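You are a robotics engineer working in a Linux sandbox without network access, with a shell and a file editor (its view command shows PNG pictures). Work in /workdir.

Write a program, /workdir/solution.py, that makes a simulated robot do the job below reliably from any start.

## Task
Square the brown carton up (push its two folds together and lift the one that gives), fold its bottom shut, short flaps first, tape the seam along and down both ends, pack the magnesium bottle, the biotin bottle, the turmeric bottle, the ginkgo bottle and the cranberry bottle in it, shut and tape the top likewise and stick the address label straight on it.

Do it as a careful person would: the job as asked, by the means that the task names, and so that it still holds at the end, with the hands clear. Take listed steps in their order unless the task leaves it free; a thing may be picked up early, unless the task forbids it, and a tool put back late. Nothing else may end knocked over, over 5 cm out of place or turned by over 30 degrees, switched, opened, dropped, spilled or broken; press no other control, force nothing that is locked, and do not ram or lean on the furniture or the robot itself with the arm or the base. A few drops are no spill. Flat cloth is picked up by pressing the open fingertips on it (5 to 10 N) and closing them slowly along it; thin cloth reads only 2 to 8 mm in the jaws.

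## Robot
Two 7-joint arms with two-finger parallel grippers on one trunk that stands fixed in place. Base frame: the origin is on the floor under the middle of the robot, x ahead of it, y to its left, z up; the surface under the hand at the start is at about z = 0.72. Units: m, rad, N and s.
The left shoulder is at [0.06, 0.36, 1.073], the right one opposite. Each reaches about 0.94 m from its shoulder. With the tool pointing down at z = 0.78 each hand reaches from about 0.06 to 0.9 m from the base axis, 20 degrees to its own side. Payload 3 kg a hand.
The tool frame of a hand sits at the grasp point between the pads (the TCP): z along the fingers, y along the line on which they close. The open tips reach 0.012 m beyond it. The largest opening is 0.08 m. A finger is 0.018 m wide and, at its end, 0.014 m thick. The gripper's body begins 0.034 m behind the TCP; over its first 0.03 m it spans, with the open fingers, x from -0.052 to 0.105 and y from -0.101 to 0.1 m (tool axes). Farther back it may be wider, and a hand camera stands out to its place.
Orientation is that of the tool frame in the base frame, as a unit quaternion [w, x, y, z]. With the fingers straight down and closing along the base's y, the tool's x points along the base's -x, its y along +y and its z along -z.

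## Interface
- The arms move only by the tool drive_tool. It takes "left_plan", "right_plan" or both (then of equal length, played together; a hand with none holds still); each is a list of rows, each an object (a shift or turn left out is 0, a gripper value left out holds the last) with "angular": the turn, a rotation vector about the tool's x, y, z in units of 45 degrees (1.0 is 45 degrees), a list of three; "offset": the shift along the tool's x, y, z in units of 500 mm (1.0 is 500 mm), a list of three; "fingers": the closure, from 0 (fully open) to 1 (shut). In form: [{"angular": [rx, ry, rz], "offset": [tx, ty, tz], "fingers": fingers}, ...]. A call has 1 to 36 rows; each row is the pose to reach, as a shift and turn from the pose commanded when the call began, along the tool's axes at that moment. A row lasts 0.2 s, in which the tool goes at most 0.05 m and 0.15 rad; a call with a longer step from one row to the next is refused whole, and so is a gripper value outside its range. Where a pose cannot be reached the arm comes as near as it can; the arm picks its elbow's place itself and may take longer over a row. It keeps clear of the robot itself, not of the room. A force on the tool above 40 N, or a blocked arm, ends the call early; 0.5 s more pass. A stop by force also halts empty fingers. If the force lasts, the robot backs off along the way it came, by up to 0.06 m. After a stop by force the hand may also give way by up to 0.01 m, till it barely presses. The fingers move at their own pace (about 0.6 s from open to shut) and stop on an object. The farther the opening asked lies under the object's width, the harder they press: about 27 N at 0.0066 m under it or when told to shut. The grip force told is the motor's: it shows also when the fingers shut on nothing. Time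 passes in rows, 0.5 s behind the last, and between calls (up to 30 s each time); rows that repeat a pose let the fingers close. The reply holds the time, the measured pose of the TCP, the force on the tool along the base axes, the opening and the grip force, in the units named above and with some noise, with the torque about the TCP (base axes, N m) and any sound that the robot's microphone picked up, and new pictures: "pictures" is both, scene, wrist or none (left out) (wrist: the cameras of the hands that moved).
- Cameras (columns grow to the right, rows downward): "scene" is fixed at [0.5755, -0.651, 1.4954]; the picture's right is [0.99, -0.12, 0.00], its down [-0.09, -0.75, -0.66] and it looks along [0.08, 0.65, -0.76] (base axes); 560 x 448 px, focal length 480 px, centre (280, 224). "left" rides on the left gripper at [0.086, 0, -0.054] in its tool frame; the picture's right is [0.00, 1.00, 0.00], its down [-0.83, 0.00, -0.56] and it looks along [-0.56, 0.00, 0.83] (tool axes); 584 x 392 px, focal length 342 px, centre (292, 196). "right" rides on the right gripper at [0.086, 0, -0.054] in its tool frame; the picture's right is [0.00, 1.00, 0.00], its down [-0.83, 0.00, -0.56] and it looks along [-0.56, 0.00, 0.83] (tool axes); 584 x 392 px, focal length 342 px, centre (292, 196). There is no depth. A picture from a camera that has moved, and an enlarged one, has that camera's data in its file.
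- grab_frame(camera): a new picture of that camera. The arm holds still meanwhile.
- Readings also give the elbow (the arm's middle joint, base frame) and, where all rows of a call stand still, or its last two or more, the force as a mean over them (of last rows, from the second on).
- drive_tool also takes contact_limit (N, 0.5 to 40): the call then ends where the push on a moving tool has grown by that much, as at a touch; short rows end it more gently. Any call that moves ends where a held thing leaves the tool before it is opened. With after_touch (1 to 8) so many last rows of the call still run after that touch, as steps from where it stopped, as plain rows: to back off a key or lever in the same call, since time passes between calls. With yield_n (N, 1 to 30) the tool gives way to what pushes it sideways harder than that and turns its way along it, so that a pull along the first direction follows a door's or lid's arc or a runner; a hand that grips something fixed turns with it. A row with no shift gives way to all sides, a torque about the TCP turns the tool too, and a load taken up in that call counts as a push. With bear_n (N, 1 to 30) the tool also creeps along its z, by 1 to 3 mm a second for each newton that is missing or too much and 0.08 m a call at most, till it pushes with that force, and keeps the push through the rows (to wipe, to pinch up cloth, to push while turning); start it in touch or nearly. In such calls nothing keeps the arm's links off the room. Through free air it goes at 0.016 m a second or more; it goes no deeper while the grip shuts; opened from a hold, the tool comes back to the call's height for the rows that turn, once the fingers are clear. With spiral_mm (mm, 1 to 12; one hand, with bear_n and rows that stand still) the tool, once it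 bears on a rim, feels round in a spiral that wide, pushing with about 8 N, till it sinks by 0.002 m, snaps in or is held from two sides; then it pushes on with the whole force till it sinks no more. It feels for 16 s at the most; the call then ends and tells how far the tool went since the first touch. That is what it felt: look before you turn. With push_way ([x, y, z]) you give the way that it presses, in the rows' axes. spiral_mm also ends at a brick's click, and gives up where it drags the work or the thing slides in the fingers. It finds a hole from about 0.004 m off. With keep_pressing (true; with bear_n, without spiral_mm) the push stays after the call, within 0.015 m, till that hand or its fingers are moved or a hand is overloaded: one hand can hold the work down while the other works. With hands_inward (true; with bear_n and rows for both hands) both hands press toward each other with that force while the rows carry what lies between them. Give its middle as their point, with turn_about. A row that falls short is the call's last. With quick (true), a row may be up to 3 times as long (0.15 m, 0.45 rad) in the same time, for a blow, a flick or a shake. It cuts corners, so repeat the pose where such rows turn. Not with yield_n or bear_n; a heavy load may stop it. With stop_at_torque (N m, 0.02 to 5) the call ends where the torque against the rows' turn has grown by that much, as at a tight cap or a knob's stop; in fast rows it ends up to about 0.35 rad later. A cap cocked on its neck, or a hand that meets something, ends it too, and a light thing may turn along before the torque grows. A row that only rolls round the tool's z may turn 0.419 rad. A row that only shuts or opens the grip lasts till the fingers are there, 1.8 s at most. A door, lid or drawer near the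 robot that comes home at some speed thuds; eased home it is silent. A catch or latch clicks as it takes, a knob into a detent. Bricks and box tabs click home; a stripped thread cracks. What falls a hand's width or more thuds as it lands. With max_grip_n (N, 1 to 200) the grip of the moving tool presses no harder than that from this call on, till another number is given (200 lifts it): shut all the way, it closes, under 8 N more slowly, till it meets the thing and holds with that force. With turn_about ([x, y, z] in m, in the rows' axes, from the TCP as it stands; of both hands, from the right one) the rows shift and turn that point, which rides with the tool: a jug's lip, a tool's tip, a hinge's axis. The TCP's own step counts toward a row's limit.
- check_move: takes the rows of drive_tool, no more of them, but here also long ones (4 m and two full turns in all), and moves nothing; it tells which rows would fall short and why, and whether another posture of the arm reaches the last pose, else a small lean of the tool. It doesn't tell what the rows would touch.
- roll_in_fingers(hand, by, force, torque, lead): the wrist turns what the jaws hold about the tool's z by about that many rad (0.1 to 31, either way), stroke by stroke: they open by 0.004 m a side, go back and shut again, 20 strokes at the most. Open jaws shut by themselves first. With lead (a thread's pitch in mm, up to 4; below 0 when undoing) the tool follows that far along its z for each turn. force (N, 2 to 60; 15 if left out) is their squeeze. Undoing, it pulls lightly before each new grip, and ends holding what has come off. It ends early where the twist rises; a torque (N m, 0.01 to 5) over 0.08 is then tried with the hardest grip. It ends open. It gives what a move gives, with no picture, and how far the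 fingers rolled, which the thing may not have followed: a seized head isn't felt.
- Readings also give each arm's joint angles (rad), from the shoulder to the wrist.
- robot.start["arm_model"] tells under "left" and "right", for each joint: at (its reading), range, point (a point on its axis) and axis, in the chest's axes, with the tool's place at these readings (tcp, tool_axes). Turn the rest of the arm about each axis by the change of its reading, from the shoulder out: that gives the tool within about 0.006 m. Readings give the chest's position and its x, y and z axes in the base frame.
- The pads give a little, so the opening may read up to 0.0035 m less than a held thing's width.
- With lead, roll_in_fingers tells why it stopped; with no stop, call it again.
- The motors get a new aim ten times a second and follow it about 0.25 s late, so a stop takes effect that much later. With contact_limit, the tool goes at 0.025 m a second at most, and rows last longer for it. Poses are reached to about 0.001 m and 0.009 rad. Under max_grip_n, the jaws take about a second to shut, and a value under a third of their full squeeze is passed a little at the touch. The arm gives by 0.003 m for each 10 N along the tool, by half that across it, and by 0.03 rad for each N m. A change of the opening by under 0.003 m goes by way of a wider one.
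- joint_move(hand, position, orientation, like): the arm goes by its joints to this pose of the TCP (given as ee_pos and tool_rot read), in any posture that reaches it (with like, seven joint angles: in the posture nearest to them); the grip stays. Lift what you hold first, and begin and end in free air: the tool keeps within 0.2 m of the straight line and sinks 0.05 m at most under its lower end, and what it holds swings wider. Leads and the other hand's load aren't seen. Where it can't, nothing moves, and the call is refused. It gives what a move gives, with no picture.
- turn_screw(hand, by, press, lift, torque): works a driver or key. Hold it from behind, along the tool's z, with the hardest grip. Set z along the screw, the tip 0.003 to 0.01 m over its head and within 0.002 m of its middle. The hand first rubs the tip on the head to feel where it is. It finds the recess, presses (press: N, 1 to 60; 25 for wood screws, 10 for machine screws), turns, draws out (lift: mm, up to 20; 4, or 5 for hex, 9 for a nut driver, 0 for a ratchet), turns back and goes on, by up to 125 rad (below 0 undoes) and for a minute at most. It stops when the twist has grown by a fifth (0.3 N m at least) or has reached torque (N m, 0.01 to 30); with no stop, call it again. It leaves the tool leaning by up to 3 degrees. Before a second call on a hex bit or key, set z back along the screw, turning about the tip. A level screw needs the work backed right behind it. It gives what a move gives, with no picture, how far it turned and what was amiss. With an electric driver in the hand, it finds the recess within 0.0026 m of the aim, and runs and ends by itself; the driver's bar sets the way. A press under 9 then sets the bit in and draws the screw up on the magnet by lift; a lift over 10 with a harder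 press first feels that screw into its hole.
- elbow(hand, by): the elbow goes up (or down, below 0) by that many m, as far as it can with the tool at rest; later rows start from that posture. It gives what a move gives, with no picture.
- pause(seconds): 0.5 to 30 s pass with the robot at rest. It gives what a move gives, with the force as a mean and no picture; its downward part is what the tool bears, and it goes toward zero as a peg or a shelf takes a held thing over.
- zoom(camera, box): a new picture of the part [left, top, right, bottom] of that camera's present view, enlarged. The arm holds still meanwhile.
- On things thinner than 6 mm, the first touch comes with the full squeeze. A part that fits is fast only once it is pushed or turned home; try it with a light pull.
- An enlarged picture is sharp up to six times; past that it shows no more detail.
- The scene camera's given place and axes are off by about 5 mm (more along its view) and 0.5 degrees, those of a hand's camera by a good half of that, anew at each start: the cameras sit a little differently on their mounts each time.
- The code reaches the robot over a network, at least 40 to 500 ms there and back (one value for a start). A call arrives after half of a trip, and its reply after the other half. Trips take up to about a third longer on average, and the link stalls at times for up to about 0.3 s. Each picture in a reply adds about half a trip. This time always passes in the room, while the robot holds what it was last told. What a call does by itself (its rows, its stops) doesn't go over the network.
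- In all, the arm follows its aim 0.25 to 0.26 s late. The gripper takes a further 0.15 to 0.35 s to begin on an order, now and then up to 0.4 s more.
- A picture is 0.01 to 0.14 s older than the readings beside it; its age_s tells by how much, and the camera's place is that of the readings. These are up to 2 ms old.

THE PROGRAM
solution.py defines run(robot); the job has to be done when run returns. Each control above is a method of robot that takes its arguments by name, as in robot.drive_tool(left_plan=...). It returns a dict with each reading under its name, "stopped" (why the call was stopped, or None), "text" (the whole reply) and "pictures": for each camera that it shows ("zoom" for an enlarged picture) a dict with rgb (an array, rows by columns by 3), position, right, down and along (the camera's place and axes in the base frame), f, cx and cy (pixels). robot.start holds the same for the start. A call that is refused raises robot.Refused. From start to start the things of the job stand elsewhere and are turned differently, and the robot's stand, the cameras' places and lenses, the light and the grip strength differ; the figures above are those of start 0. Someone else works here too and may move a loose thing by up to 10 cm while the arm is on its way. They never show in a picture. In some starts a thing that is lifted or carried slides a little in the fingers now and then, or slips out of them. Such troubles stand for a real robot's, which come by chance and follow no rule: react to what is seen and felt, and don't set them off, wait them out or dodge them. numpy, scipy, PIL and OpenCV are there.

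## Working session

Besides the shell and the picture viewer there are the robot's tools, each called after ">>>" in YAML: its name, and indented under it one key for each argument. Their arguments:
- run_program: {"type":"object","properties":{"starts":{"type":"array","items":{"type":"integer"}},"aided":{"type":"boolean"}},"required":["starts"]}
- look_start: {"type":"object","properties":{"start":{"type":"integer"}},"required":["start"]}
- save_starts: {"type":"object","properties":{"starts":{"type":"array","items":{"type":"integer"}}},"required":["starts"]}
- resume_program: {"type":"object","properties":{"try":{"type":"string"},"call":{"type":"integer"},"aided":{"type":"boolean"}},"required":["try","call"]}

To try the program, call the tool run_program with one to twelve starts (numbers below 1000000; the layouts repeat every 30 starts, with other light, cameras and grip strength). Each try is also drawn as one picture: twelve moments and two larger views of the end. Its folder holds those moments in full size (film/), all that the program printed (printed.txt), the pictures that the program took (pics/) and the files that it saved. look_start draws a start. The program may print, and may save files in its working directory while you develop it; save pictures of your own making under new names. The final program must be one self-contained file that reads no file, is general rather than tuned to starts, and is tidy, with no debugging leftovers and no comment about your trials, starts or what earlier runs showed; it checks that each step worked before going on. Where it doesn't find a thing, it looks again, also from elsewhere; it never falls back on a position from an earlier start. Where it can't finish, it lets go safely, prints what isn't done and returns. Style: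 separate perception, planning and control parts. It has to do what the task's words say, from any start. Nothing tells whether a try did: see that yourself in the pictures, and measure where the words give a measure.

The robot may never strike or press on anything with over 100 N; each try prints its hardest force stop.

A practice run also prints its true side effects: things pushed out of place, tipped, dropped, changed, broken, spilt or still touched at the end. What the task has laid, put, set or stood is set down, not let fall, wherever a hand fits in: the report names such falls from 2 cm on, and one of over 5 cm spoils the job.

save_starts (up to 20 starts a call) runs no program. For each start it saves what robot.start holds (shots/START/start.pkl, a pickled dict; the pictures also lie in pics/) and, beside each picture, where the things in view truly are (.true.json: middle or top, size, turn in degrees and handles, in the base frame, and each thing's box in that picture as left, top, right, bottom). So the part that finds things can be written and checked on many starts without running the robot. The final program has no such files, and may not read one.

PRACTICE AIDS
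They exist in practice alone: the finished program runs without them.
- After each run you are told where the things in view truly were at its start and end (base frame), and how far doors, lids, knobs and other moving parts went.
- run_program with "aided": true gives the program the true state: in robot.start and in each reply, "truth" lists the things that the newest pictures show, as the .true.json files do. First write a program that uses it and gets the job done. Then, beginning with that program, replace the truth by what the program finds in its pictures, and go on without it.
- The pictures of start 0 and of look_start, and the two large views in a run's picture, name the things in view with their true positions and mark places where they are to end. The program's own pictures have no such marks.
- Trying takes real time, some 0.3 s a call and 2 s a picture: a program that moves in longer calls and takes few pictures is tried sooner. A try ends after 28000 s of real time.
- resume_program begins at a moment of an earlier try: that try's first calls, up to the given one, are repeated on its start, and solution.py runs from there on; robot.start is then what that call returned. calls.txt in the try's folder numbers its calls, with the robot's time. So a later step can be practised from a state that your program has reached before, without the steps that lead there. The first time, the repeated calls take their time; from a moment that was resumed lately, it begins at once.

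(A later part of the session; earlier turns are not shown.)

View /workdir/viz/m_scene_0.png

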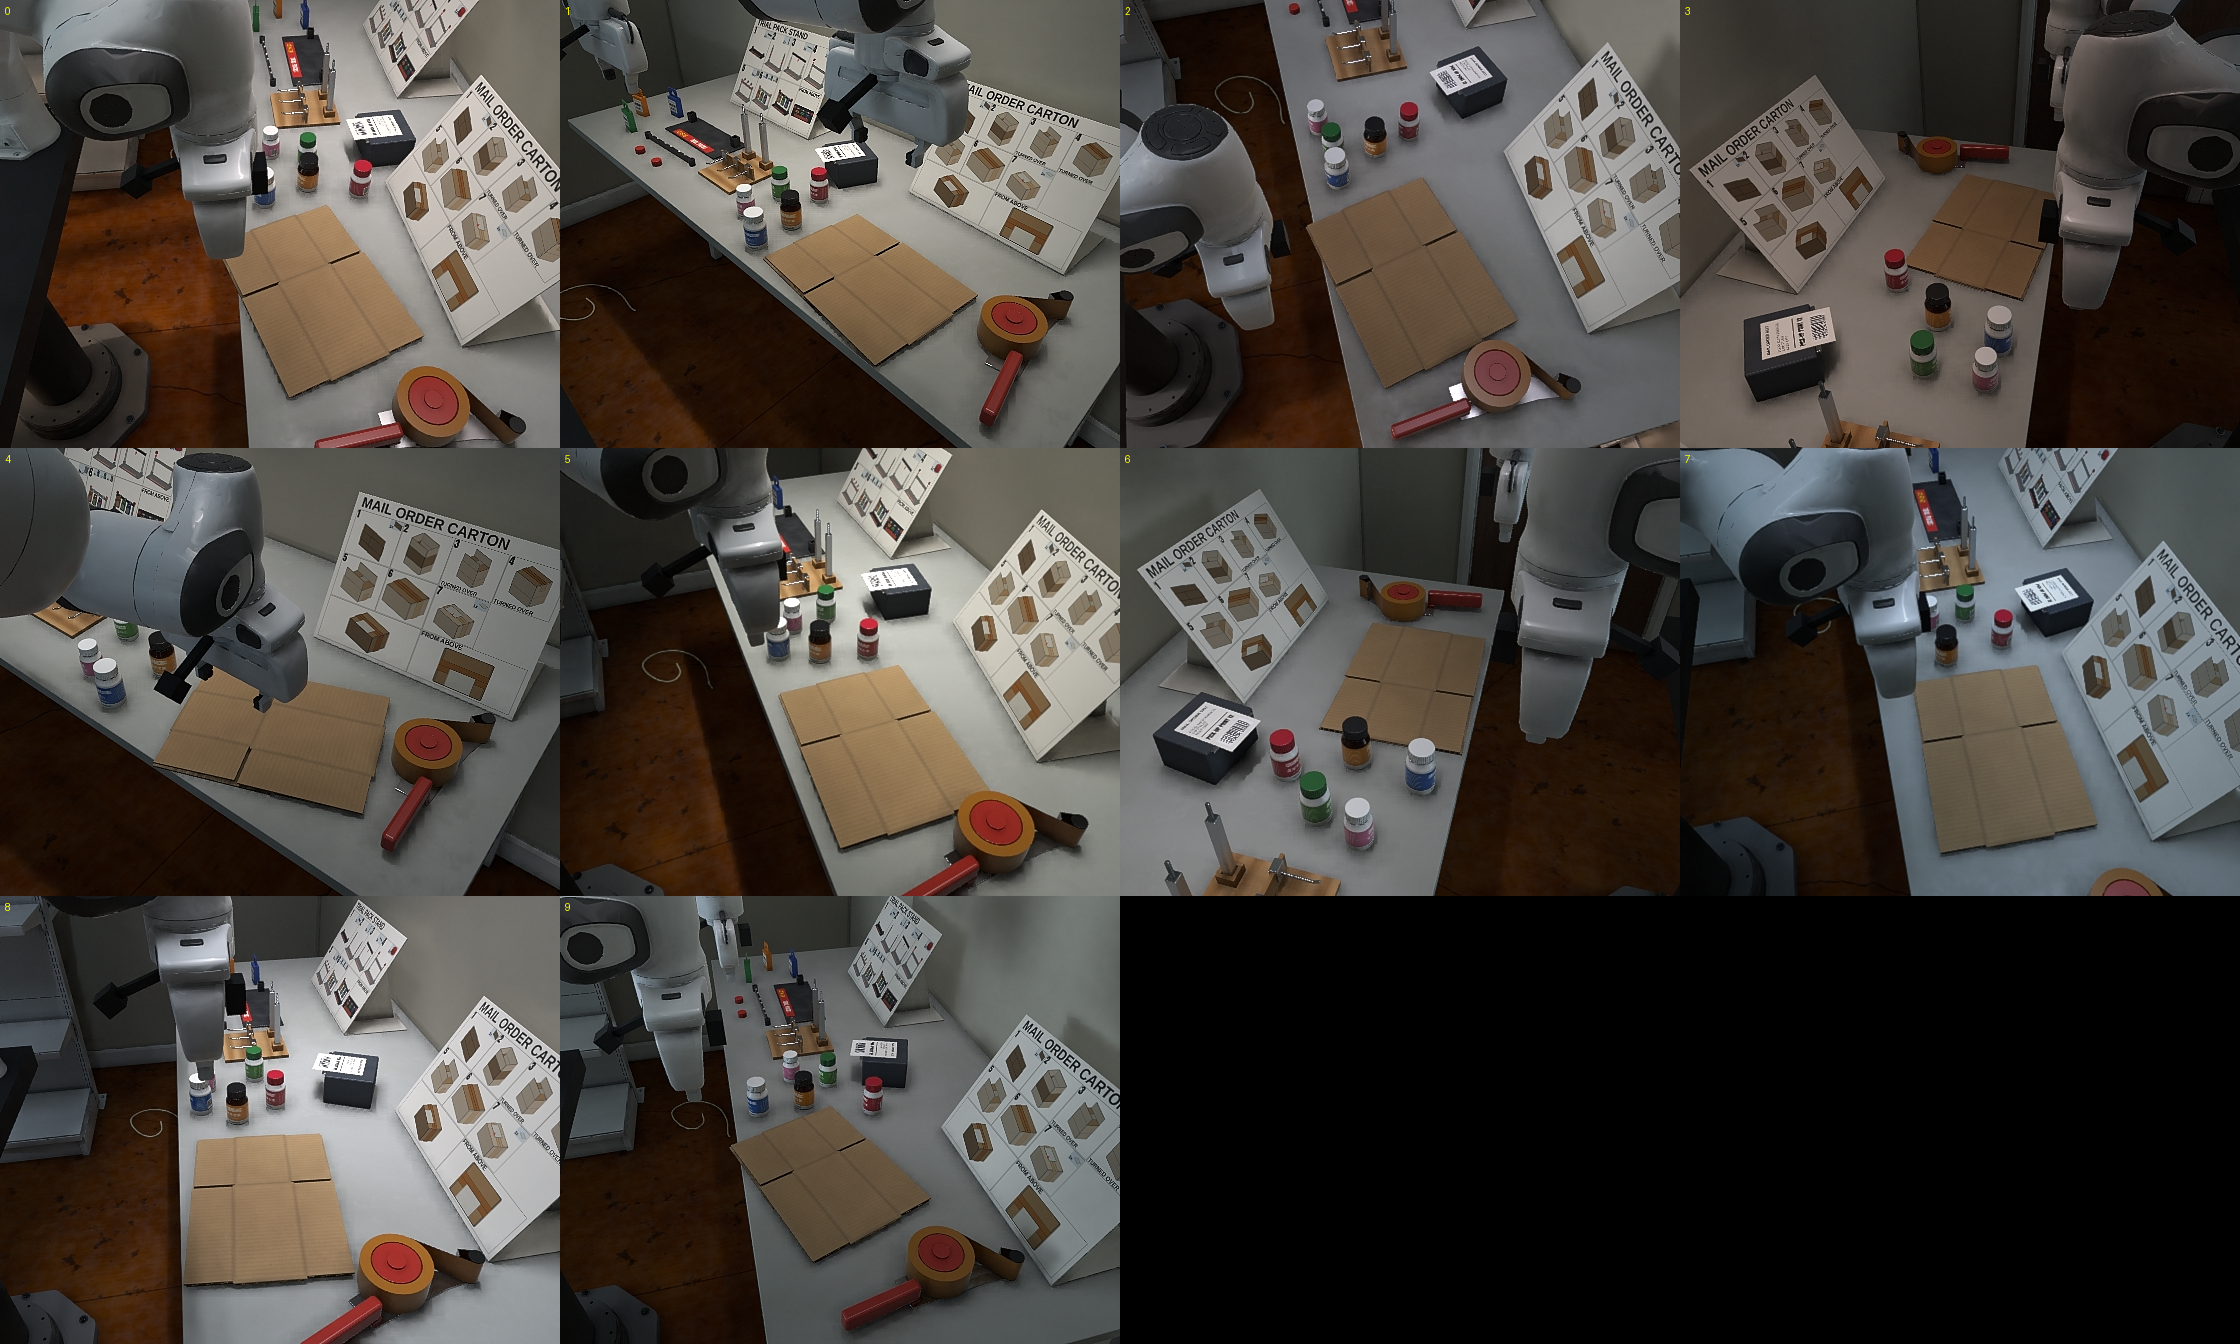

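```bash
cd /workdir; python3 -c "
import pickle,json
for s in [1,17,13]:
    th={}
    for c in ['scene','right','left']:
        for t in json.load(open(f'shots/{s}/pics/000_{c}.true.json'))['things']: th[t['name']]=t
    print(s)
    for n in th: print('    ',n,{k:v for k,v in th[n].items() if k not in ('name','box')})
print()
for s in range(30):
    th={}
    for c in ['scene','right','left']:
        for t in json.load(open(f'shots/{s}/pics/000_{c}.true.json'))['things']: th[t['name']]=t
    print(s,[(n[:3],th[n]['centre'][:2]) for n in sorted(th) if 'bottle' in n])
"
```

```text
1
     brown carton {'centre': [0.7, -0.036, 0.722], 'size': [0.21, 0.111, 0.004], 'yaw': -96.0, 'tilt': 0, 'foot_top_z': [0.72, 0.723]}
     magnesium bottle {'centre': [0.602, 0.129, 0.764], 'size': [0.048, 0.048, 0.088], 'yaw': -65.0, 'tilt': 0, 'foot_top_z': [0.72, 0.808]}
     brown carton inside {'top': [0.651, -0.031, 0.798], 'size': [0.198, 0.138], 'yaw': -96.0}
     biotin bottle {'centre': [0.653, 0.239, 0.758], 'size': [0.042, 0.042, 0.076], 'yaw': -87.0, 'tilt': 0, 'foot_top_z': [0.72, 0.796]}
     turmeric bottle {'centre': [0.703, 0.132, 0.763], 'size': [0.048, 0.048, 0.086], 'yaw': -60.0, 'tilt': 0, 'foot_top_z': [0.72, 0.806]}
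     ginkgo bottle {'centre': [0.759, 0.24, 0.761], 'size': [0.045, 0.045, 0.082], 'yaw': -113.0, 'tilt': 0, 'foot_top_z': [0.72, 0.802]}
     cranberry bottle {'centre': [0.821, 0.166, 0.762], 'size': [0.045, 0.045, 0.084], 'yaw': -101.0, 'tilt': 0, 'foot_top_z': [0.72, 0.804]}
     address label {'centre': [0.936, 0.211, 0.795], 'size': [0.076, 0.114, 0.0], 'yaw': -115.0, 'tilt': 0, 'foot_top_z': [0.794, 0.796]}
     brown carton back bottom flap {'centre': [0.591, -0.176, 0.731], 'handles': [[0.558, -0.206, 0.731]], 'moves': 'turns', 'axis': [-0.1, -0.99, 0.0], 'pivot': [0.629, -0.18, 0.731], 'now': 0.0, 'shut_open': [90.0, 0.0]}
     brown carton right bottom flap {'centre': [0.592, -0.206, 0.724], 'handles': [[0.565, -0.179, 0.724]], 'moves': 'turns', 'axis': [0.1, 0.99, -0.03], 'pivot': [0.63, -0.21, 0.724], 'now': -0.0, 'shut_open': [90.0, 0.0]}
     brown carton back wall {'centre': [0.685, -0.185, 0.731], 'moves': 'turns', 'axis': [-0.99, 0.1, 0.0], 'pivot': [0.674, -0.29, 0.729], 'now': 178.0, 'shut_open': [90.0, 0.0]}
     brown carton right wall {'centre': [0.682, -0.216, 0.724], 'moves': 'turns', 'axis': [-0.99, 0.1, 0.0], 'pivot': [0.689, -0.141, 0.723], 'now': 2.0, 'shut_open': [90.0, 0.0]}
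     brown carton back top flap {'centre': [0.778, -0.195, 0.731], 'handles': [[0.808, -0.198, 0.731]], 'moves': 'turns', 'axis': [0.1, 0.99, 0.0], 'pivot': [0.74, -0.191, 0.731], 'now': 0.0, 'shut_open': [90.0, 0.0]}
     brown carton right top flap {'centre': [0.771, -0.225, 0.724], 'handles': [[0.801, -0.228, 0.724]], 'moves': 'turns', 'axis': [-0.1, -0.99, 0.03], 'pivot': [0.733, -0.221, 0.724], 'now': -0.0, 'shut_open': [90.0, 0.0]}
     red tape gun {'centre': [0.726, -0.408, 0.749], 'size': [0.307, 0.125, 0.058], 'yaw': 11.0, 'tilt': 0, 'foot_top_z': [0.72, 0.778], 'handles': [[0.637, -0.444, 0.749]]}
     brown carton front bottom flap {'centre': [0.607, -0.026, 0.722], 'handles': [[0.581, 0.01, 0.722]], 'moves': 'turns', 'axis': [0.1, 0.99, 0.0], 'pivot': [0.645, -0.03, 0.722], 'now': 0.0, 'shut_open': [90.0, 0.0]}
17
     brown carton {'centre': [0.735, -0.06, 0.722], 'size': [0.21, 0.111, 0.004], 'yaw': -90.0, 'tilt': 0, 'foot_top_z': [0.72, 0.723]}
     magnesium bottle {'centre': [0.625, 0.125, 0.764], 'size': [0.048, 0.048, 0.088], 'yaw': -80.0, 'tilt': 0, 'foot_top_z': [0.72, 0.808]}
     brown carton inside {'top': [0.685, -0.06, 0.798], 'size': [0.198, 0.138], 'yaw': -90.0}
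     biotin bottle {'centre': [0.655, 0.21, 0.758], 'size': [0.042, 0.042, 0.076], 'yaw': -105.0, 'tilt': 0, 'foot_top_z': [0.72, 0.796]}
     turmeric bottle {'centre': [0.715, 0.125, 0.763], 'size': [0.048, 0.048, 0.086], 'yaw': -65.0, 'tilt': 0, 'foot_top_z': [0.72, 0.806]}
     ginkgo bottle {'centre': [0.755, 0.21, 0.761], 'size': [0.045, 0.045, 0.082], 'yaw': -90.0, 'tilt': 0, 'foot_top_z': [0.72, 0.802]}
     cranberry bottle {'centre': [0.805, 0.125, 0.762], 'size': [0.045, 0.045, 0.084], 'yaw': -98.0, 'tilt': 0, 'foot_top_z': [0.72, 0.804]}
     address label {'centre': [0.93, 0.165, 0.795], 'size': [0.076, 0.114, 0.0], 'yaw': -90.0, 'tilt': 0, 'foot_top_z': [0.794, 0.796]}
     brown carton back bottom flap {'centre': [0.641, -0.21, 0.731], 'handles': [[0.611, -0.244, 0.731]], 'moves': 'turns', 'axis': [0.0, -1.0, 0.0], 'pivot': [0.679, -0.21, 0.731], 'now': 0.0, 'shut_open': [90.0, 0.0]}
     brown carton back wall {'centre': [0.735, -0.21, 0.731], 'moves': 'turns', 'axis': [-1.0, 0.0, 0.0], 'pivot': [0.735, -0.315, 0.729], 'now': 178.0, 'shut_open': [90.0, 0.0]}
     brown carton front bottom flap {'centre': [0.641, -0.06, 0.722], 'handles': [[0.611, -0.026, 0.722]], 'moves': 'turns', 'axis': [0.0, 1.0, 0.0], 'pivot': [0.679, -0.06, 0.722], 'now': 0.0, 'shut_open': [90.0, 0.0]}
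     brown carton left bottom flap {'centre': [0.645, -0.03, 0.728], 'handles': [[0.615, -0.054, 0.729]], 'moves': 'turns', 'axis': [0.0, -1.0, 0.03], 'pivot': [0.683, -0.03, 0.728], 'now': 0.0, 'shut_open': [90.0, 0.0]}
     brown carton left wall {'centre': [0.735, -0.03, 0.728], 'moves': 'turns', 'axis': [-1.0, 0.0, 0.0], 'pivot': [0.735, -0.105, 0.729], 'now': 2.0, 'shut_open': [90.0, 0.0]}
     brown carton back top flap {'centre': [0.829, -0.21, 0.731], 'handles': [[0.859, -0.21, 0.731]], 'moves': 'turns', 'axis': [0.0, 1.0, 0.0], 'pivot': [0.791, -0.21, 0.731], 'now': 0.0, 'shut_open': [90.0, 0.0]}
     display hook {'centre': [0.721, 0.363, 0.755], 'size': [0.02, 0.07, 0.025], 'yaw': -90.0, 'tilt': 1, 'foot_top_z': [0.742, 0.768]}
     red tape gun {'centre': [0.779, -0.428, 0.749], 'size': [0.307, 0.125, 0.058], 'yaw': 10.0, 'tilt': 0, 'foot_top_z': [0.72, 0.778], 'handles': [[0.69, -0.461, 0.749]]}
13
     brown carton {'centre': [0.735, -0.06, 0.722], 'size': [0.21, 0.111, 0.004], 'yaw': -90.0, 'tilt': 0, 'foot_top_z': [0.72, 0.723]}
     magnesium bottle {'centre': [0.625, 0.125, 0.764], 'size': [0.048, 0.048, 0.088], 'yaw': -80.0, 'tilt': 0, 'foot_top_z': [0.72, 0.808]}
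     brown carton inside {'top': [0.685, -0.06, 0.798], 'size': [0.198, 0.138], 'yaw': -90.0}
     biotin bottle {'centre': [0.655, 0.21, 0.758], 'size': [0.042, 0.042, 0.076], 'yaw': -105.0, 'tilt': 0, 'foot_top_z': [0.72, 0.796]}
     turmeric bottle {'centre': [0.715, 0.125, 0.763], 'size': [0.048, 0.048, 0.086], 'yaw': -65.0, 'tilt': 0, 'foot_top_z': [0.72, 0.806]}
     ginkgo bottle {'centre': [0.755, 0.21, 0.761], 'size': [0.045, 0.045, 0.082], 'yaw': -90.0, 'tilt': 0, 'foot_top_z': [0.72, 0.802]}
     cranberry bottle {'centre': [0.805, 0.125, 0.762], 'size': [0.045, 0.045, 0.084], 'yaw': -98.0, 'tilt': 0, 'foot_top_z': [0.72, 0.804]}
     address label {'centre': [0.93, 0.165, 0.795], 'size': [0.076, 0.114, 0.0], 'yaw': -90.0, 'tilt': 0, 'foot_top_z': [0.794, 0.796]}
     brown carton back bottom flap {'centre': [0.641, -0.21, 0.731], 'handles': [[0.611, -0.244, 0.731]], 'moves': 'turns', 'axis': [0.0, -1.0, 0.0], 'pivot': [0.679, -0.21, 0.731], 'now': 0.0, 'shut_open': [90.0, 0.0]}
     brown carton right bottom flap {'centre': [0.645, -0.24, 0.724], 'handles': [[0.615, -0.216, 0.724]], 'moves': 'turns', 'axis': [0.0, 1.0, -0.03], 'pivot': [0.683, -0.24, 0.724], 'now': -0.0, 'shut_open': [90.0, 0.0]}
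     display hook {'centre': [0.721, 0.467, 0.755], 'size': [0.02, 0.07, 0.025], 'yaw': -90.0, 'tilt': 1, 'foot_top_z': [0.742, 0.768]}
     stand post {'centre': [0.815, 0.455, 0.809], 'size': [0.014, 0.014, 0.158], 'yaw': -90.0, 'tilt': 0, 'foot_top_z': [0.73, 0.888]}
     brown carton back wall {'centre': [0.735, -0.21, 0.731], 'moves': 'turns', 'axis': [-1.0, 0.0, 0.0], 'pivot': [0.735, -0.315, 0.729], 'now': 178.0, 'shut_open': [90.0, 0.0]}

0 [('bio', [0.648, 0.242]), ('cra', [0.831, 0.089]), ('gin', [0.73, 0.2]), ('mag', [0.618, 0.085]), ('tur', [0.72, 0.125])]
1 [('bio', [0.653, 0.239]), ('cra', [0.821, 0.166]), ('gin', [0.759, 0.24]), ('mag', [0.602, 0.129]), ('tur', [0.703, 0.132])]
2 [('bio', [0.603, 0.211]), ('cra', [0.788, 0.145]), ('gin', [0.621, 0.134]), ('mag', [0.615, 0.063]), ('tur', [0.709, 0.122])]
3 [('bio', [0.625, 0.22]), ('cra', [0.838, 0.04]), ('gin', [0.73, 0.216]), ('mag', [0.617, 0.143]), ('tur', [0.733, 0.113])]
4 [('bio', [0.628, 0.218]), ('cra', [0.834, 0.028]), ('gin', [0.747, 0.254]), ('mag', [0.6, 0.132]), ('tur', [0.716, 0.114])]
5 [('bio', [0.671, 0.218]), ('cra', [0.793, 0.077]), ('gin', [0.756, 0.234]), ('mag', [0.616, 0.142]), ('tur', [0.696, 0.104])]
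6 [('bio', [0.669, 0.266]), ('cra', [0.825, 0.176]), ('gin', [0.744, 0.243]), ('mag', [0.606, 0.142]), ('tur', [0.723, 0.12])]
7 [('bio', [0.685, 0.232]), ('cra', [0.824, 0.147]), ('gin', [0.766, 0.242]), ('mag', [0.607, 0.13]), ('tur', [0.7, 0.128])]
8 [('bio', [0.618, 0.222]), ('cra', [0.768, 0.13]), ('gin', [0.736, 0.253]), ('mag', [0.6, 0.138]), ('tur', [0.677, 0.09])]
9 [('bio', [0.704, 0.239]), ('cra', [0.866, 0.064]), ('gin', [0.79, 0.197]), ('mag', [0.606, 0.123]), ('tur', [0.715, 0.125])]
10 [('bio', [0.627, 0.226]), ('cra', [0.824, 0.101]), ('gin', [0.74, 0.246]), ('mag', [0.629, 0.133]), ('tur', [0.719, 0.121])]
11 [('bio', [0.646, 0.216]), ('cra', [0.857, 0.082]), ('gin', [0.733, 0.191]), ('mag', [0.615, 0.064]), ('tur', [0.698, 0.089])]
12 [('bio', [0.634, 0.194]), ('cra', [0.856, 0.098]), ('gin', [0.734, 0.205]), ('mag', [0.602, 0.113]), ('tur', [0.697, 0.091])]
13 [('bio', [0.655, 0.21]), ('cra', [0.805, 0.125]), ('gin', [0.755, 0.21]), ('mag', [0.625, 0.125]), ('tur', [0.715, 0.125])]
14 [('bio', [0.655, 0.21]), ('cra', [0.805, 0.125]), ('gin', [0.755, 0.21]), ('mag', [0.625, 0.125]), ('tur', [0.715, 0.125])]
15 [('bio', [0.655, 0.21]), ('cra', [0.805, 0.125]), ('gin', [0.755, 0.21]), ('mag', [0.625, 0.125]), ('tur', [0.715, 0.125])]
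16 [('bio', [0.655, 0.21]), ('cra', [0.805, 0.125]), ('gin', [0.755, 0.21]), ('mag', [0.625, 0.125]), ('tur', [0.715, 0.125])]
17 [('bio', [0.655, 0.21]), ('cra', [0.805, 0.125]), ('gin', [0.755, 0.21]), ('mag', [0.625, 0.125]), ('tur', [0.715, 0.125])]
18 [('bio', [0.655, 0.21]), ('cra', [0.805, 0.125]), ('gin', [0.755, 0.21]), ('mag', [0.625, 0.125]), ('tur', [0.715, 0.125])]
19 [('bio', [0.655, 0.21]), ('cra', [0.805, 0.125]), ('gin', [0.755, 0.21]), ('mag', [0.625, 0.125]), ('tur', [0.715, 0.125])]
20 [('bio', [0.655, 0.21]), ('cra', [0.805, 0.125]), ('gin', [0.755, 0.21]), ('mag', [0.625, 0.125]), ('tur', [0.715, 0.125])]
21 [('bio', [0.655, 0.21]), ('cra', [0.805, 0.125]), ('gin', [0.755, 0.21]), ('mag', [0.625, 0.125]), ('tur', [0.715, 0.125])]
22 [('bio', [0.655, 0.21]), ('cra', [0.805, 0.125]), ('gin', [0.755, 0.21]), ('mag', [0.625, 0.125]), ('tur', [0.715, 0.125])]
23 [('bio', [0.655, 0.21]), ('cra', [0.805, 0.125]), ('gin', [0.755, 0.21]), ('mag', [0.625, 0.125]), ('tur', [0.715, 0.125])]
24 [('bio', [0.655, 0.21]), ('cra', [0.805, 0.125]), ('gin', [0.755, 0.21]), ('mag', [0.625, 0.125]), ('tur', [0.715, 0.125])]
25 [('bio', [0.655, 0.21]), ('cra', [0.805, 0.125]), ('gin', [0.755, 0.21]), ('mag', [0.625, 0.125]), ('tur', [0.715, 0.125])]
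26 [('bio', [0.655, 0.21]), ('cra', [0.805, 0.125]), ('gin', [0.755, 0.21]), ('mag', [0.625, 0.125]), ('tur', [0.715, 0.125])]
27 [('bio', [0.655, 0.21]), ('cra', [0.805, 0.125]), ('gin', [0.755, 0.21]), ('mag', [0.625, 0.125]), ('tur', [0.715, 0.125])]
28 [('bio', [0.655, 0.21]), ('cra', [0.805, 0.125]), ('gin', [0.755, 0.21]), ('mag', [0.625, 0.125]), ('tur', [0.715, 0.125])]
29 [('bio', [0.655, 0.21]), ('cra', [0.805, 0.125]), ('gin', [0.755, 0.21]), ('mag', [0.625, 0.125]), ('tur', [0.715, 0.125])]
```

View /workdir/viz/m_right_1.png

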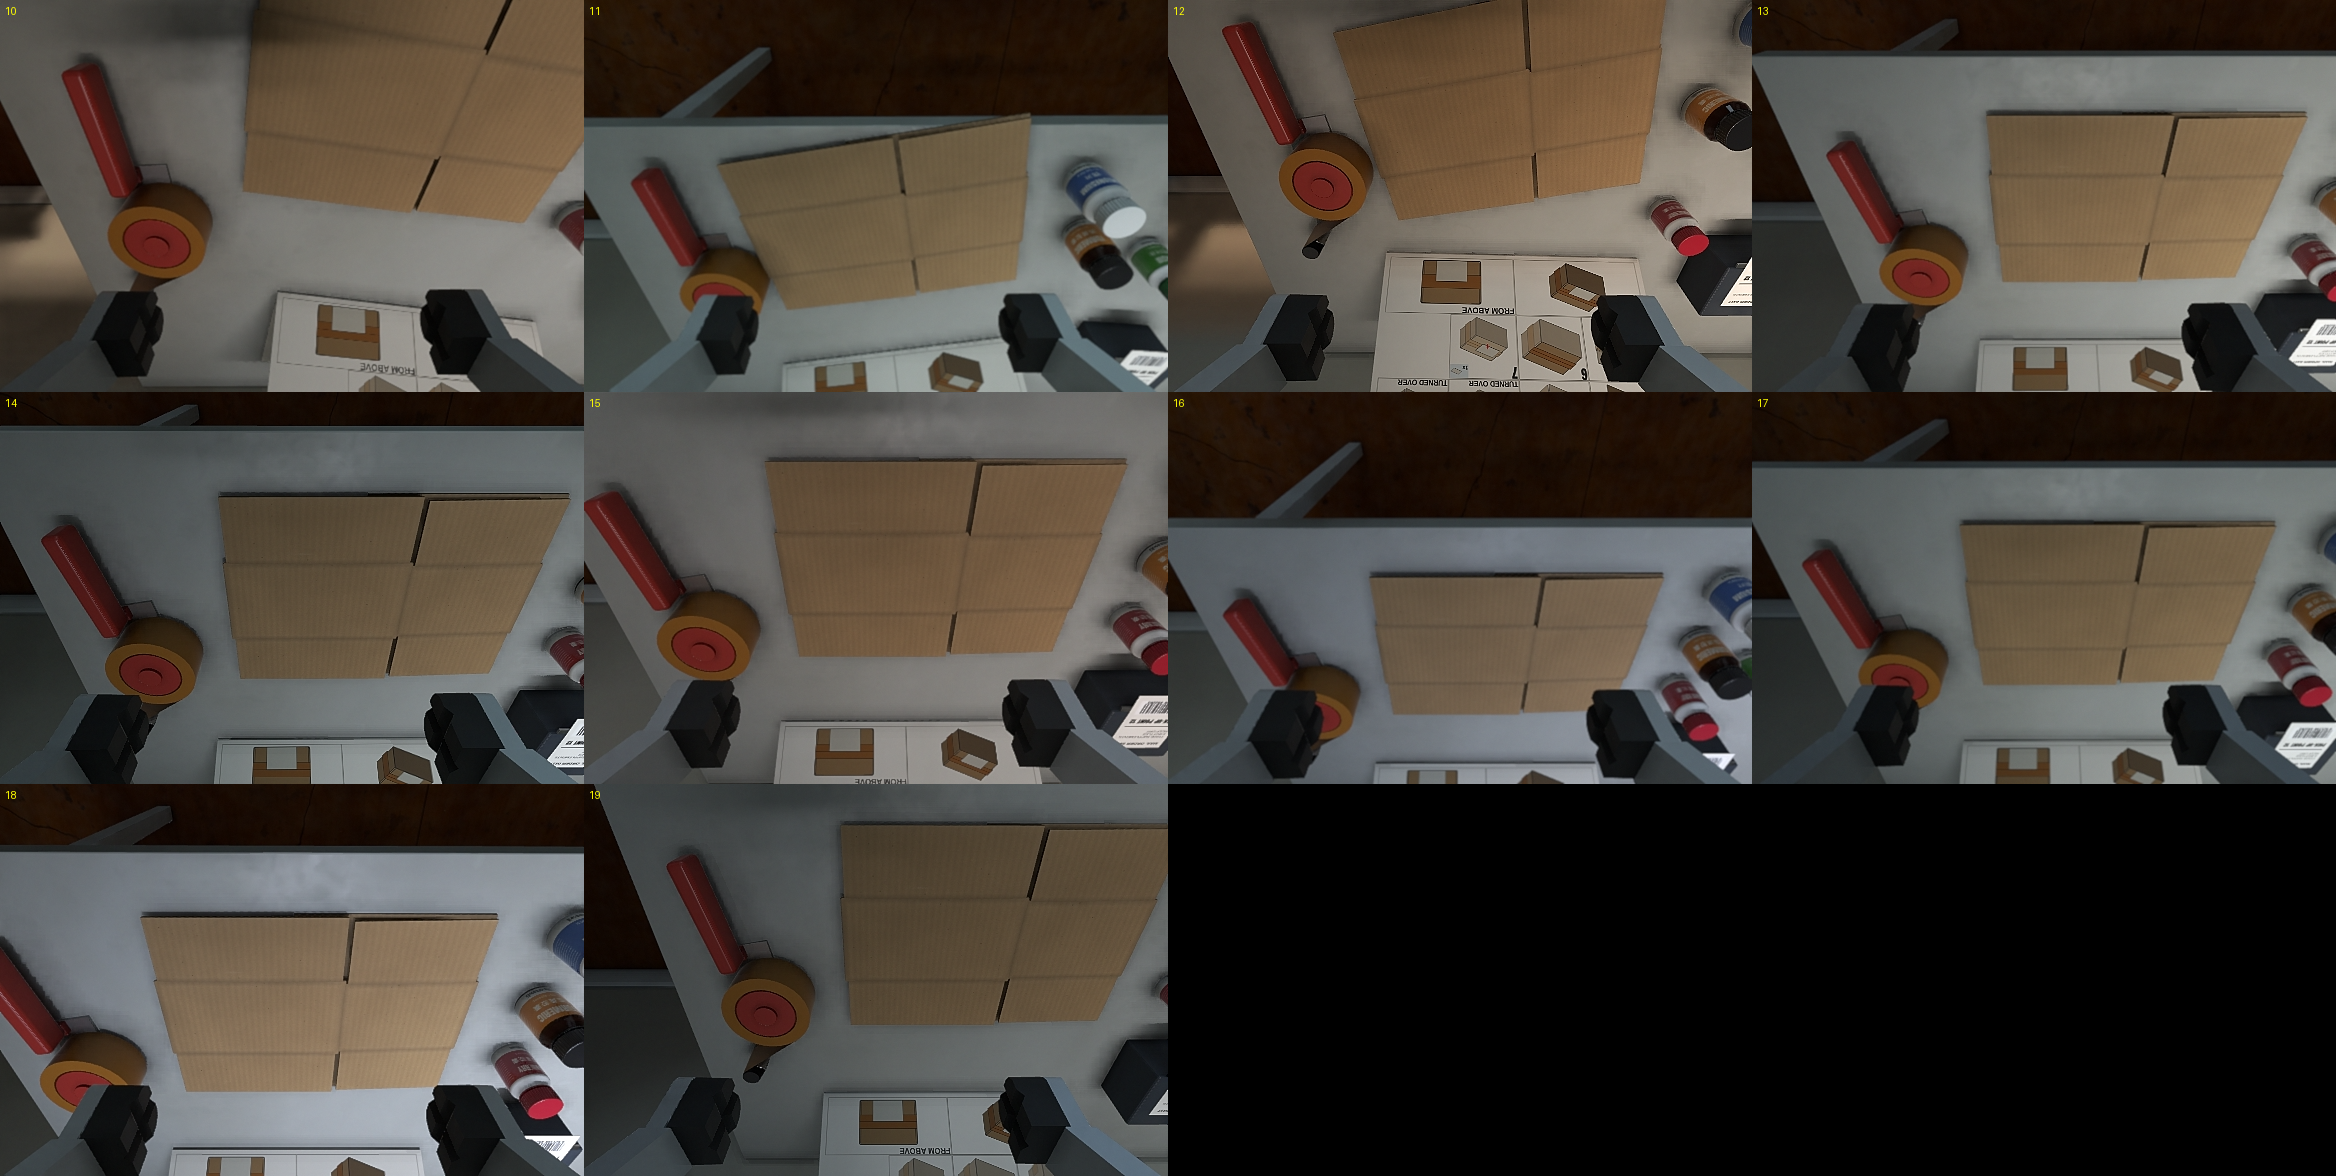

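```bash
cd /workdir; mkdir -p dev; cat > dev/lib0.py <<'E'
import numpy as np, time, os, pickle
from scipy.spatial.transform import Rotation as Rot
from PIL import Image
A=lambda *v: np.array(v,float)
def unit(v):
    v=np.asarray(v,float); return v/np.linalg.norm(v)
def frame(z,y):
    z=unit(z); y=np.asarray(y,float); y=unit(y-z*(y@z)); return np.column_stack([np.cross(y,z),y,z])
def framex(z,x):
    z=unit(z); x=np.asarray(x,float); x=unit(x-z*(x@z)); return np.column_stack([x,np.cross(z,x),z])
def rot(axis,deg): return Rot.from_rotvec(unit(axis)*np.radians(deg)).as_matrix()
def q2R(q): return Rot.from_quat([q[1],q[2],q[3],q[0]]).as_matrix()
def R2q(R):
    q=Rot.from_matrix(R).as_quat(); return [float(q[3]),float(q[0]),float(q[1]),float(q[2])]
DOWN=frame([0,0,-1],[0,1,0])
X,Y,Z=np.eye(3)
class Bot:
    def __init__(s,robot):
        s.r=robot; s.last=robot.start; s.cmd={}; s.n=0
        for h in ('left','right'): s.sync(h)
    def meas(s,h): return np.array(s.last[h+'_ee_pos']),q2R(s.last[h+'_tool_rot'])
    def sync(s,h): s.cmd[h]=s.meas(h)
    def force(s,h): return np.array(s.last[h+'_wrist_force'])
    def gap(s,h): return s.last[h+'_finger_gap']
    def rows(s,h,poses):
        p0,R0=s.cmd[h]; out=[]
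        for p,R,g in poses:
            r={'offset':(R0.T@(p-p0)/0.5).tolist(),'angular':(Rot.from_matrix(R0.T@R).as_rotvec()/(np.pi/4)).tolist()}
            if g is not None: r['fingers']=float(np.clip(1-g/0.08,0,1))
            out.append(r)
        return out
    def play(s,plans,**kw):
        n=len(next(iter(plans.values())))
        for i in range(0,n,36):
            part={h:v[i:i+36] for h,v in plans.items()}
            k=dict(kw)
            if i+36<n: k.pop('pictures',None)
            s.last=s.r.drive_tool(**{h+'_plan':s.rows(h,v) for h,v in part.items()},**k)
            for h,v in part.items():
                if s.last['stopped']: s.sync(h)
                else: s.cmd[h]=(v[-1][0],v[-1][1])
            if s.last['stopped']:
                print('STOP',s.last['stopped']); break
        return s.last
    def go(s,left=None,right=None,step=0.04,turn=0.12,**kw):
        ways={h:w for h,w in (('left',left),('right',right)) if w is not None}
        ways={h:(w if isinstance(w,list) else [w]) for h,w in ways.items()}
        m=len(next(iter(ways.values())))
        cur={h:s.cmd[h] for h in ways}; plans={h:[] for h in ways}
        for k in range(m):
            tg={}; n=1
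            for h in ways:
                w=tuple(ways[h][k])+(None,None)
                p=cur[h][0] if w[0] is None else np.array(w[0],float); R=cur[h][1] if w[1] is None else w[1]
                rv=Rot.from_matrix(cur[h][1].T@R).as_rotvec()
                n=max(n,int(np.ceil(np.linalg.norm(p-cur[h][0])/step-1e-6)),int(np.ceil(np.linalg.norm(rv)/turn-1e-6)))
                tg[h]=(p,R,rv,w[2])
            for h,(p,R,rv,g) in tg.items():
                for i in range(1,n+1):
                    plans[h].append((cur[h][0]+(p-cur[h][0])*i/n,cur[h][1]@Rot.from_rotvec(rv*i/n).as_matrix(),g))
                cur[h]=(p,R)
        return s.play(plans,**kw)
    def grip(s,h,g,**kw):
        p,R=s.cmd[h]; return s.play({h:[(p,R,g)]},**kw)
    def jmove(s,h,p,R,like=None):
        kw={} if like is None else {'like':list(map(float,like))}
        s.last=s.r.joint_move(hand=h,position=list(map(float,p)),orientation=R2q(R),**kw); s.sync(h); return s.last
    def snap(s,cam,name,box=None):
        r=s.r.grab_frame(camera=cam) if box is None else s.r.zoom(camera=cam,box=list(box))
        pic=r['pictures']['zoom' if box is not None else cam]
        Image.fromarray(pic['rgb']).save(name+'.png'); pickle.dump((pic,r.get('truth')),open(name+'.pkl','wb'))
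        return r
    def rep(s,tag='',hs=('left','right')):
        for h in hs:
            p,R=s.meas(h); c=s.cmd[h]
            print(tag,h,'t=%.1f'%s.last['time_s'],p.round(4),'err',((p-c[0])*1000).round(1),round(np.degrees(Rot.from_matrix(R.T@c[1]).magnitude()),1),'F',s.force(h),'gap',s.gap(h),'q',np.round(s.last[h+'_joint angles'],2))
E
cat > dev/e1.py <<'E'
def run(robot):
    b=Bot(robot)
    print(os.getcwd(), os.path.exists('/workdir/dev/lib0.py'))
    print(robot.start.keys())
    b.go(right=(A(0.70,-0.15,1.0),rot(Y,-75)@DOWN@rot(Z,0)))
    b.rep('a'); print(b.last['text'])
    b.go(right=(A(0.72,-0.15,1.0),rot(Y,-35)@DOWN))
    b.rep('a')
    b.snap('right','poster0')
    b.go(right=(A(0.80,-0.15,1.0),rot(Y,-20)@DOWN))
    b.snap('right','poster1')
    b.go(right=(A(0.72,-0.43,0.92),rot(Y,25)@DOWN))
    b.rep('b')
    b.snap('right','gun0')
    b.go(right=(A(0.85,-0.43,0.86),rot(Y,25)@DOWN))
    b.snap('right','gun1')
    b.go(right=(A(0.8,-0.33,0.86),rot(Z,-90)@DOWN))
    b.rep('c')
    b.snap('right','gun2')
    b.go(left=(A(0.83,0.165,0.9),DOWN))
    b.snap('left','label0')
    b.rep('d')
    b.snap('scene','scene')
E
cat dev/lib0.py dev/e1.py > solution.py
```

```text
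(no output)
```

>>> run_program:
  starts: [15]
  aided: true

```text
start 15: the program ran to its end; ended at 22 s after 14 calls; force stops 0; side effects: none; picture: runs/004_start15/film.png
truly, at the start (base frame, m): brown carton middle [0.735, -0.06, 0.722], turned -90.0 degrees; magnesium bottle middle [0.625, 0.125, 0.764], turned -80.0 degrees; brown carton inside top [0.685, -0.06, 0.798], turned -90.0 degrees; biotin bottle middle [0.655, 0.21, 0.758], turned -105.0 degrees; turmeric bottle middle [0.715, 0.125, 0.763], turned -65.0 degrees; ginkgo bottle middle [0.755, 0.21, 0.761], turned -90.0 degrees; cranberry bottle middle [0.805, 0.125, 0.762], turned -98.0 degrees; address label middle [0.93, 0.165, 0.795], turned -90.0 degrees; brown carton back bottom flap middle [0.641, -0.21, 0.731], turned to 0.0 degrees (shut 90.0, open 0.0); brown carton right bottom flap middle [0.645, -0.24, 0.724], turned to -0.0 degrees (shut 90.0, open 0.0); display hook middle [0.721, 0.363, 0.755], turned -90.0 degrees; brown carton back wall middle [0.735, -0.21, 0.731], turned to 178.0 degrees (shut 90.0, open 0.0); brown carton right wall middle [0.735, -0.24, 0.724], turned to 2.0 degrees (shut 90.0, open 0.0); stand post middle [0.815, 0.375, 0.809], turned -90.0 degrees; display hook middle [0.721, 0.415, 0.755], turned -90.0 degrees; brown carton front bottom flap middle [0.641, -0.06, 0.722], turned to 0.0 degrees (shut 90.0, open 0.0)
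truly, at the end (base frame, m): brown carton middle [0.735, -0.06, 0.722], turned -90.0 degrees; magnesium bottle middle [0.625, 0.125, 0.764], turned -80.0 degrees; brown carton inside top [0.685, -0.06, 0.798], turned -90.0 degrees; biotin bottle middle [0.655, 0.21, 0.758], turned -105.0 degrees; turmeric bottle middle [0.715, 0.125, 0.763], turned -65.0 degrees; ginkgo bottle middle [0.755, 0.21, 0.761], turned -90.0 degrees; cranberry bottle middle [0.805, 0.125, 0.762], turned -98.0 degrees; address label middle [0.93, 0.165, 0.795], turned -90.0 degrees; label feeder middle [0.956, 0.165, 0.757], turned -90.0 degrees; red tape gun middle [0.779, -0.428, 0.749], turned 10.0 degrees; brown carton right wall middle [0.735, -0.24, 0.724], turned to 2.0 degrees (shut 90.0, open 0.0); brown carton back wall middle [0.735, -0.21, 0.731], turned to 178.0 degrees (shut 90.0, open 0.0); brown carton right bottom flap middle [0.645, -0.24, 0.724], turned to -0.0 degrees (shut 90.0, open 0.0); brown carton back bottom flap middle [0.641, -0.21, 0.731], turned to 0.0 degrees (shut 90.0, open 0.0); brown carton right top flap middle [0.825, -0.24, 0.724], turned to -0.0 degrees (shut 90.0, open 0.0); brown carton back top flap middle [0.829, -0.21, 0.731], turned to 0.0 degrees (shut 90.0, open 0.0)
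truly, parts that move: brown carton back bottom flap turns from 90 (shut) to 0 (open) degrees: 0 at the start, 0 to 0 on the way, 0 at the end; brown carton right bottom flap turns from 90 (shut) to 0 (open) degrees: -0 at the start, -0 to -0 on the way, -0 at the end; brown carton back wall turns from 90 (shut) to 0 (open) degrees: 178 at the start, 178 to 178 on the way, 178 at the end; brown carton right wall turns from 90 (shut) to 0 (open) degrees: 2 at the start, 2 to 2 on the way, 2 at the end; brown carton front bottom flap turns from 90 (shut) to 0 (open) degrees: 0 at the start, 0 to 0 on the way, 0 at the end; brown carton left wall turns from 90 (shut) to 0 (open) degrees: 2 at the start, 2 to 2 on the way, 2 at the end; brown carton left bottom flap turns from 90 (shut) to 0 (open) degrees: 0 at the start, 0 to 0 on the way, 0 at the end; brown carton back top flap turns from 90 (shut) to 0 (open) degrees: 0 at the start, 0 to 0 on the way, 0 at the end
force', 'left_ft_torque', 'left_finger_gap', 'left_grasp_force', 'left_joint angles', 'left_elbow', 'right_ee_pos', 'right_tool_rot', 'right_wrist_force', 'right_ft_torque', 'right_finger_gap', 'right_grasp_force', 'right_joint angles', 'right_elbow', 'chest position', 'chest axes', 'truth', 'pictures', 'arm_model'])
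a left t=5.4 [0.5964 0.2483 1.0029] err [-0.1  0.   0. ] 0.0 F [ 0.6 -0.1 -0.2] gap 0.0799 q [ 0.13  0.08  0.08  2.16 -0.01  0.91  0.21]
a right t=5.4 [ 0.6992 -0.1501  1.0021] err [-0.8 -0.1  2.1] 0.2 F [-0.3  1.4  0.4] gap 0.08 q [ 1.68  1.48 -1.43  1.98  2.74  0.3  -1.25]
time_s: 5.4
left_ee_pos: [0.5964, 0.2483, 1.0029]
left_tool_rot: [0.0, 0.0, 1.0, 0.0]
left_wrist_force: [0.6, -0.1, -0.2]
left_ft_torque: [0.01, -0.01, 0.03]
left_finger_gap: 0.0799
left_grasp_force: 0.2
left_joint angles: [0.129, 0.079, 0.079, 2.157, -0.007, 0.908, 0.211]
left_elbow: [0.1639, 0.3408, 1.3827]
right_ee_pos: [0.6992, -0.1501, 1.0021]
right_tool_rot: [0.608, 0.001, 0.794, 0.001]
right_wrist_force: [-0.3, 1.4, 0.4]
right_ft_torque: [-0.01, -0.02, 0.01]
right_finger_gap: 0.08
right_grasp_force: 0.1
right_joint angles: [1.684, 1.482, -1.433, 1.983, 2.74, 0.3, -1.255]
right_elbow: [0.1055, -0.0381, 1.0891]
right joints allow a turn about the tool's z of: [3.491, -2.618]
chest position: [-0.0001, 0.0, 1.073]
chest axes: [[1.0, 0.0, 0.0001], [0.0, 1.0, 0.0], [-0.0001, 0.0, 1.0]]
a left t=7.3 [0.5964 0.2483 1.003 ] err [-0.1  0.   0.1] 0.0 F [-0.8  0.   0. ] gap 0.0799 q [ 0.13  0.08  0.08  2.16 -0.01  0.91  0.21]
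a right t=7.3 [ 0.7195 -0.1496  1.0006] err [-0.5  0.4  0.6] 0.2 F [0.2 0.4 1.1] gap 0.08 q [ 1.48  0.89 -1.26  1.94  1.2   0.52 -0.37]
b left t=11.8 [0.5964 0.2485 1.0029] err [-0.1  0.2  0. ] 0.0 F [ 0.3 -0.7 -0.5] gap 0.0799 q [ 0.13  0.08  0.08  2.16 -0.01  0.91  0.21]
b right t=11.8 [ 0.7171 -0.432   0.9189] err [-2.9 -2.  -1.1] 0.2 F [0.1 1.  1.4] gap 0.08 q [ 0.49  1.1  -1.04  1.16  0.72  1.73 -0.46]
c left t=17.7 [0.5964 0.2484 1.0028] err [-0.1  0.1 -0.1] 0.0 F [ 0.7 -0.5 -0.3] gap 0.0799 q [ 0.13  0.08  0.08  2.16 -0.01  0.91  0.21]
c right t=17.7 [ 0.7168 -0.3299  0.8976] err [-83.2   0.1  37.6] 0.3 F [ 0.6 -0.3  0. ] gap 0.08 q [ 0.96  0.98 -1.16  1.72  0.99  1.14  1.07]
d left t=21.0 [0.8313 0.165  0.9014] err [1.3 0.  1.4] 0.0 F [-0.2 -0.5 -0.6] gap 0.0799 q [ 0.22  1.07  0.07  0.82 -0.06  1.25  0.27]
d right t=21.0 [ 0.7168 -0.3297  0.8976] err [-83.2   0.3  37.6] 0.3 F [-0.6  0.  -0.6] gap 0.08 q [ 0.96  0.98 -1.16  1.72  0.99  1.14  1.07]
```

```bash
cd /workdir/runs/004_start15; ls . pics film; cat printed.txt | head -5; cat calls.txt; python3 -c "
from PIL import Image
ns=['poster0','poster1','gun0','gun1','gun2','label0']
M=Image.new('RGB',(584*3,392*2))
for i,n in enumerate(ns): M.paste(Image.open(n+'.png'),((i%3)*584,(i//3)*392))
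M.save('/workdir/viz/a.png')
"
```

```text
.:
calls.txt
film
film.png
gun0.pkl
gun0.png
gun1.pkl
gun1.png
gun2.pkl
gun2.png
label0.pkl
label0.png
pics
poster0.pkl
poster0.png
poster1.pkl
poster1.png
printed.txt
scene.pkl
scene.png
solution.py

film:
00_0s.png
01_0s.png
02_5s.png
03_5s.png
04_12s.png
05_12s.png
06_18s.png
07_18s.png
08_22s.png
09_22s.png
10_22s.png
11_22s.png

pics:
000_left.json
000_left.png
000_right.json
000_right.png
000_scene.json
000_scene.png
004_right.json
004_right.png
006_right.json
006_right.png
009_right.json
009_right.png
011_right.json
011_right.png
014_right.json
014_right.png
016_left.json
016_left.png
017_scene.json
017_scene.png
/workdir/runs/004_start15 True
dict_keys(['stopped', 'text', 'time_s', 'left_ee_pos', 'left_tool_rot', 'left_wrist_force', 'left_ft_torque', 'left_finger_gap', 'left_grasp_force', 'left_joint angles', 'left_elbow', 'right_ee_pos', 'right_tool_rot', 'right_wrist_force', 'right_ft_torque', 'right_finger_gap', 'right_grasp_force', 'right_joint angles', 'right_elbow', 'chest position', 'chest axes', 'truth', 'pictures', 'arm_model'])
a left t=5.4 [0.5964 0.2483 1.0029] err [-0.1  0.   0. ] 0.0 F [ 0.6 -0.1 -0.2] gap 0.0799 q [ 0.13  0.08  0.08  2.16 -0.01  0.91  0.21]
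a right t=5.4 [ 0.6992 -0.1501  1.0021] err [-0.8 -0.1  2.1] 0.2 F [-0.3  1.4  0.4] gap 0.08 q [ 1.68  1.48 -1.43  1.98  2.74  0.3  -1.25]
time_s: 5.4
1 5.4 s drive_tool
2 7.3 s drive_tool
3 7.5 s grab_frame
4 9.0 s drive_tool
5 9.2 s grab_frame
6 11.8 s drive_tool
7 12.0 s grab_frame
8 13.7 s drive_tool
9 13.9 s grab_frame
10 17.7 s drive_tool
11 17.9 s grab_frame
12 21.0 s drive_tool
13 21.2 s grab_frame
14 21.6 s grab_frame
```

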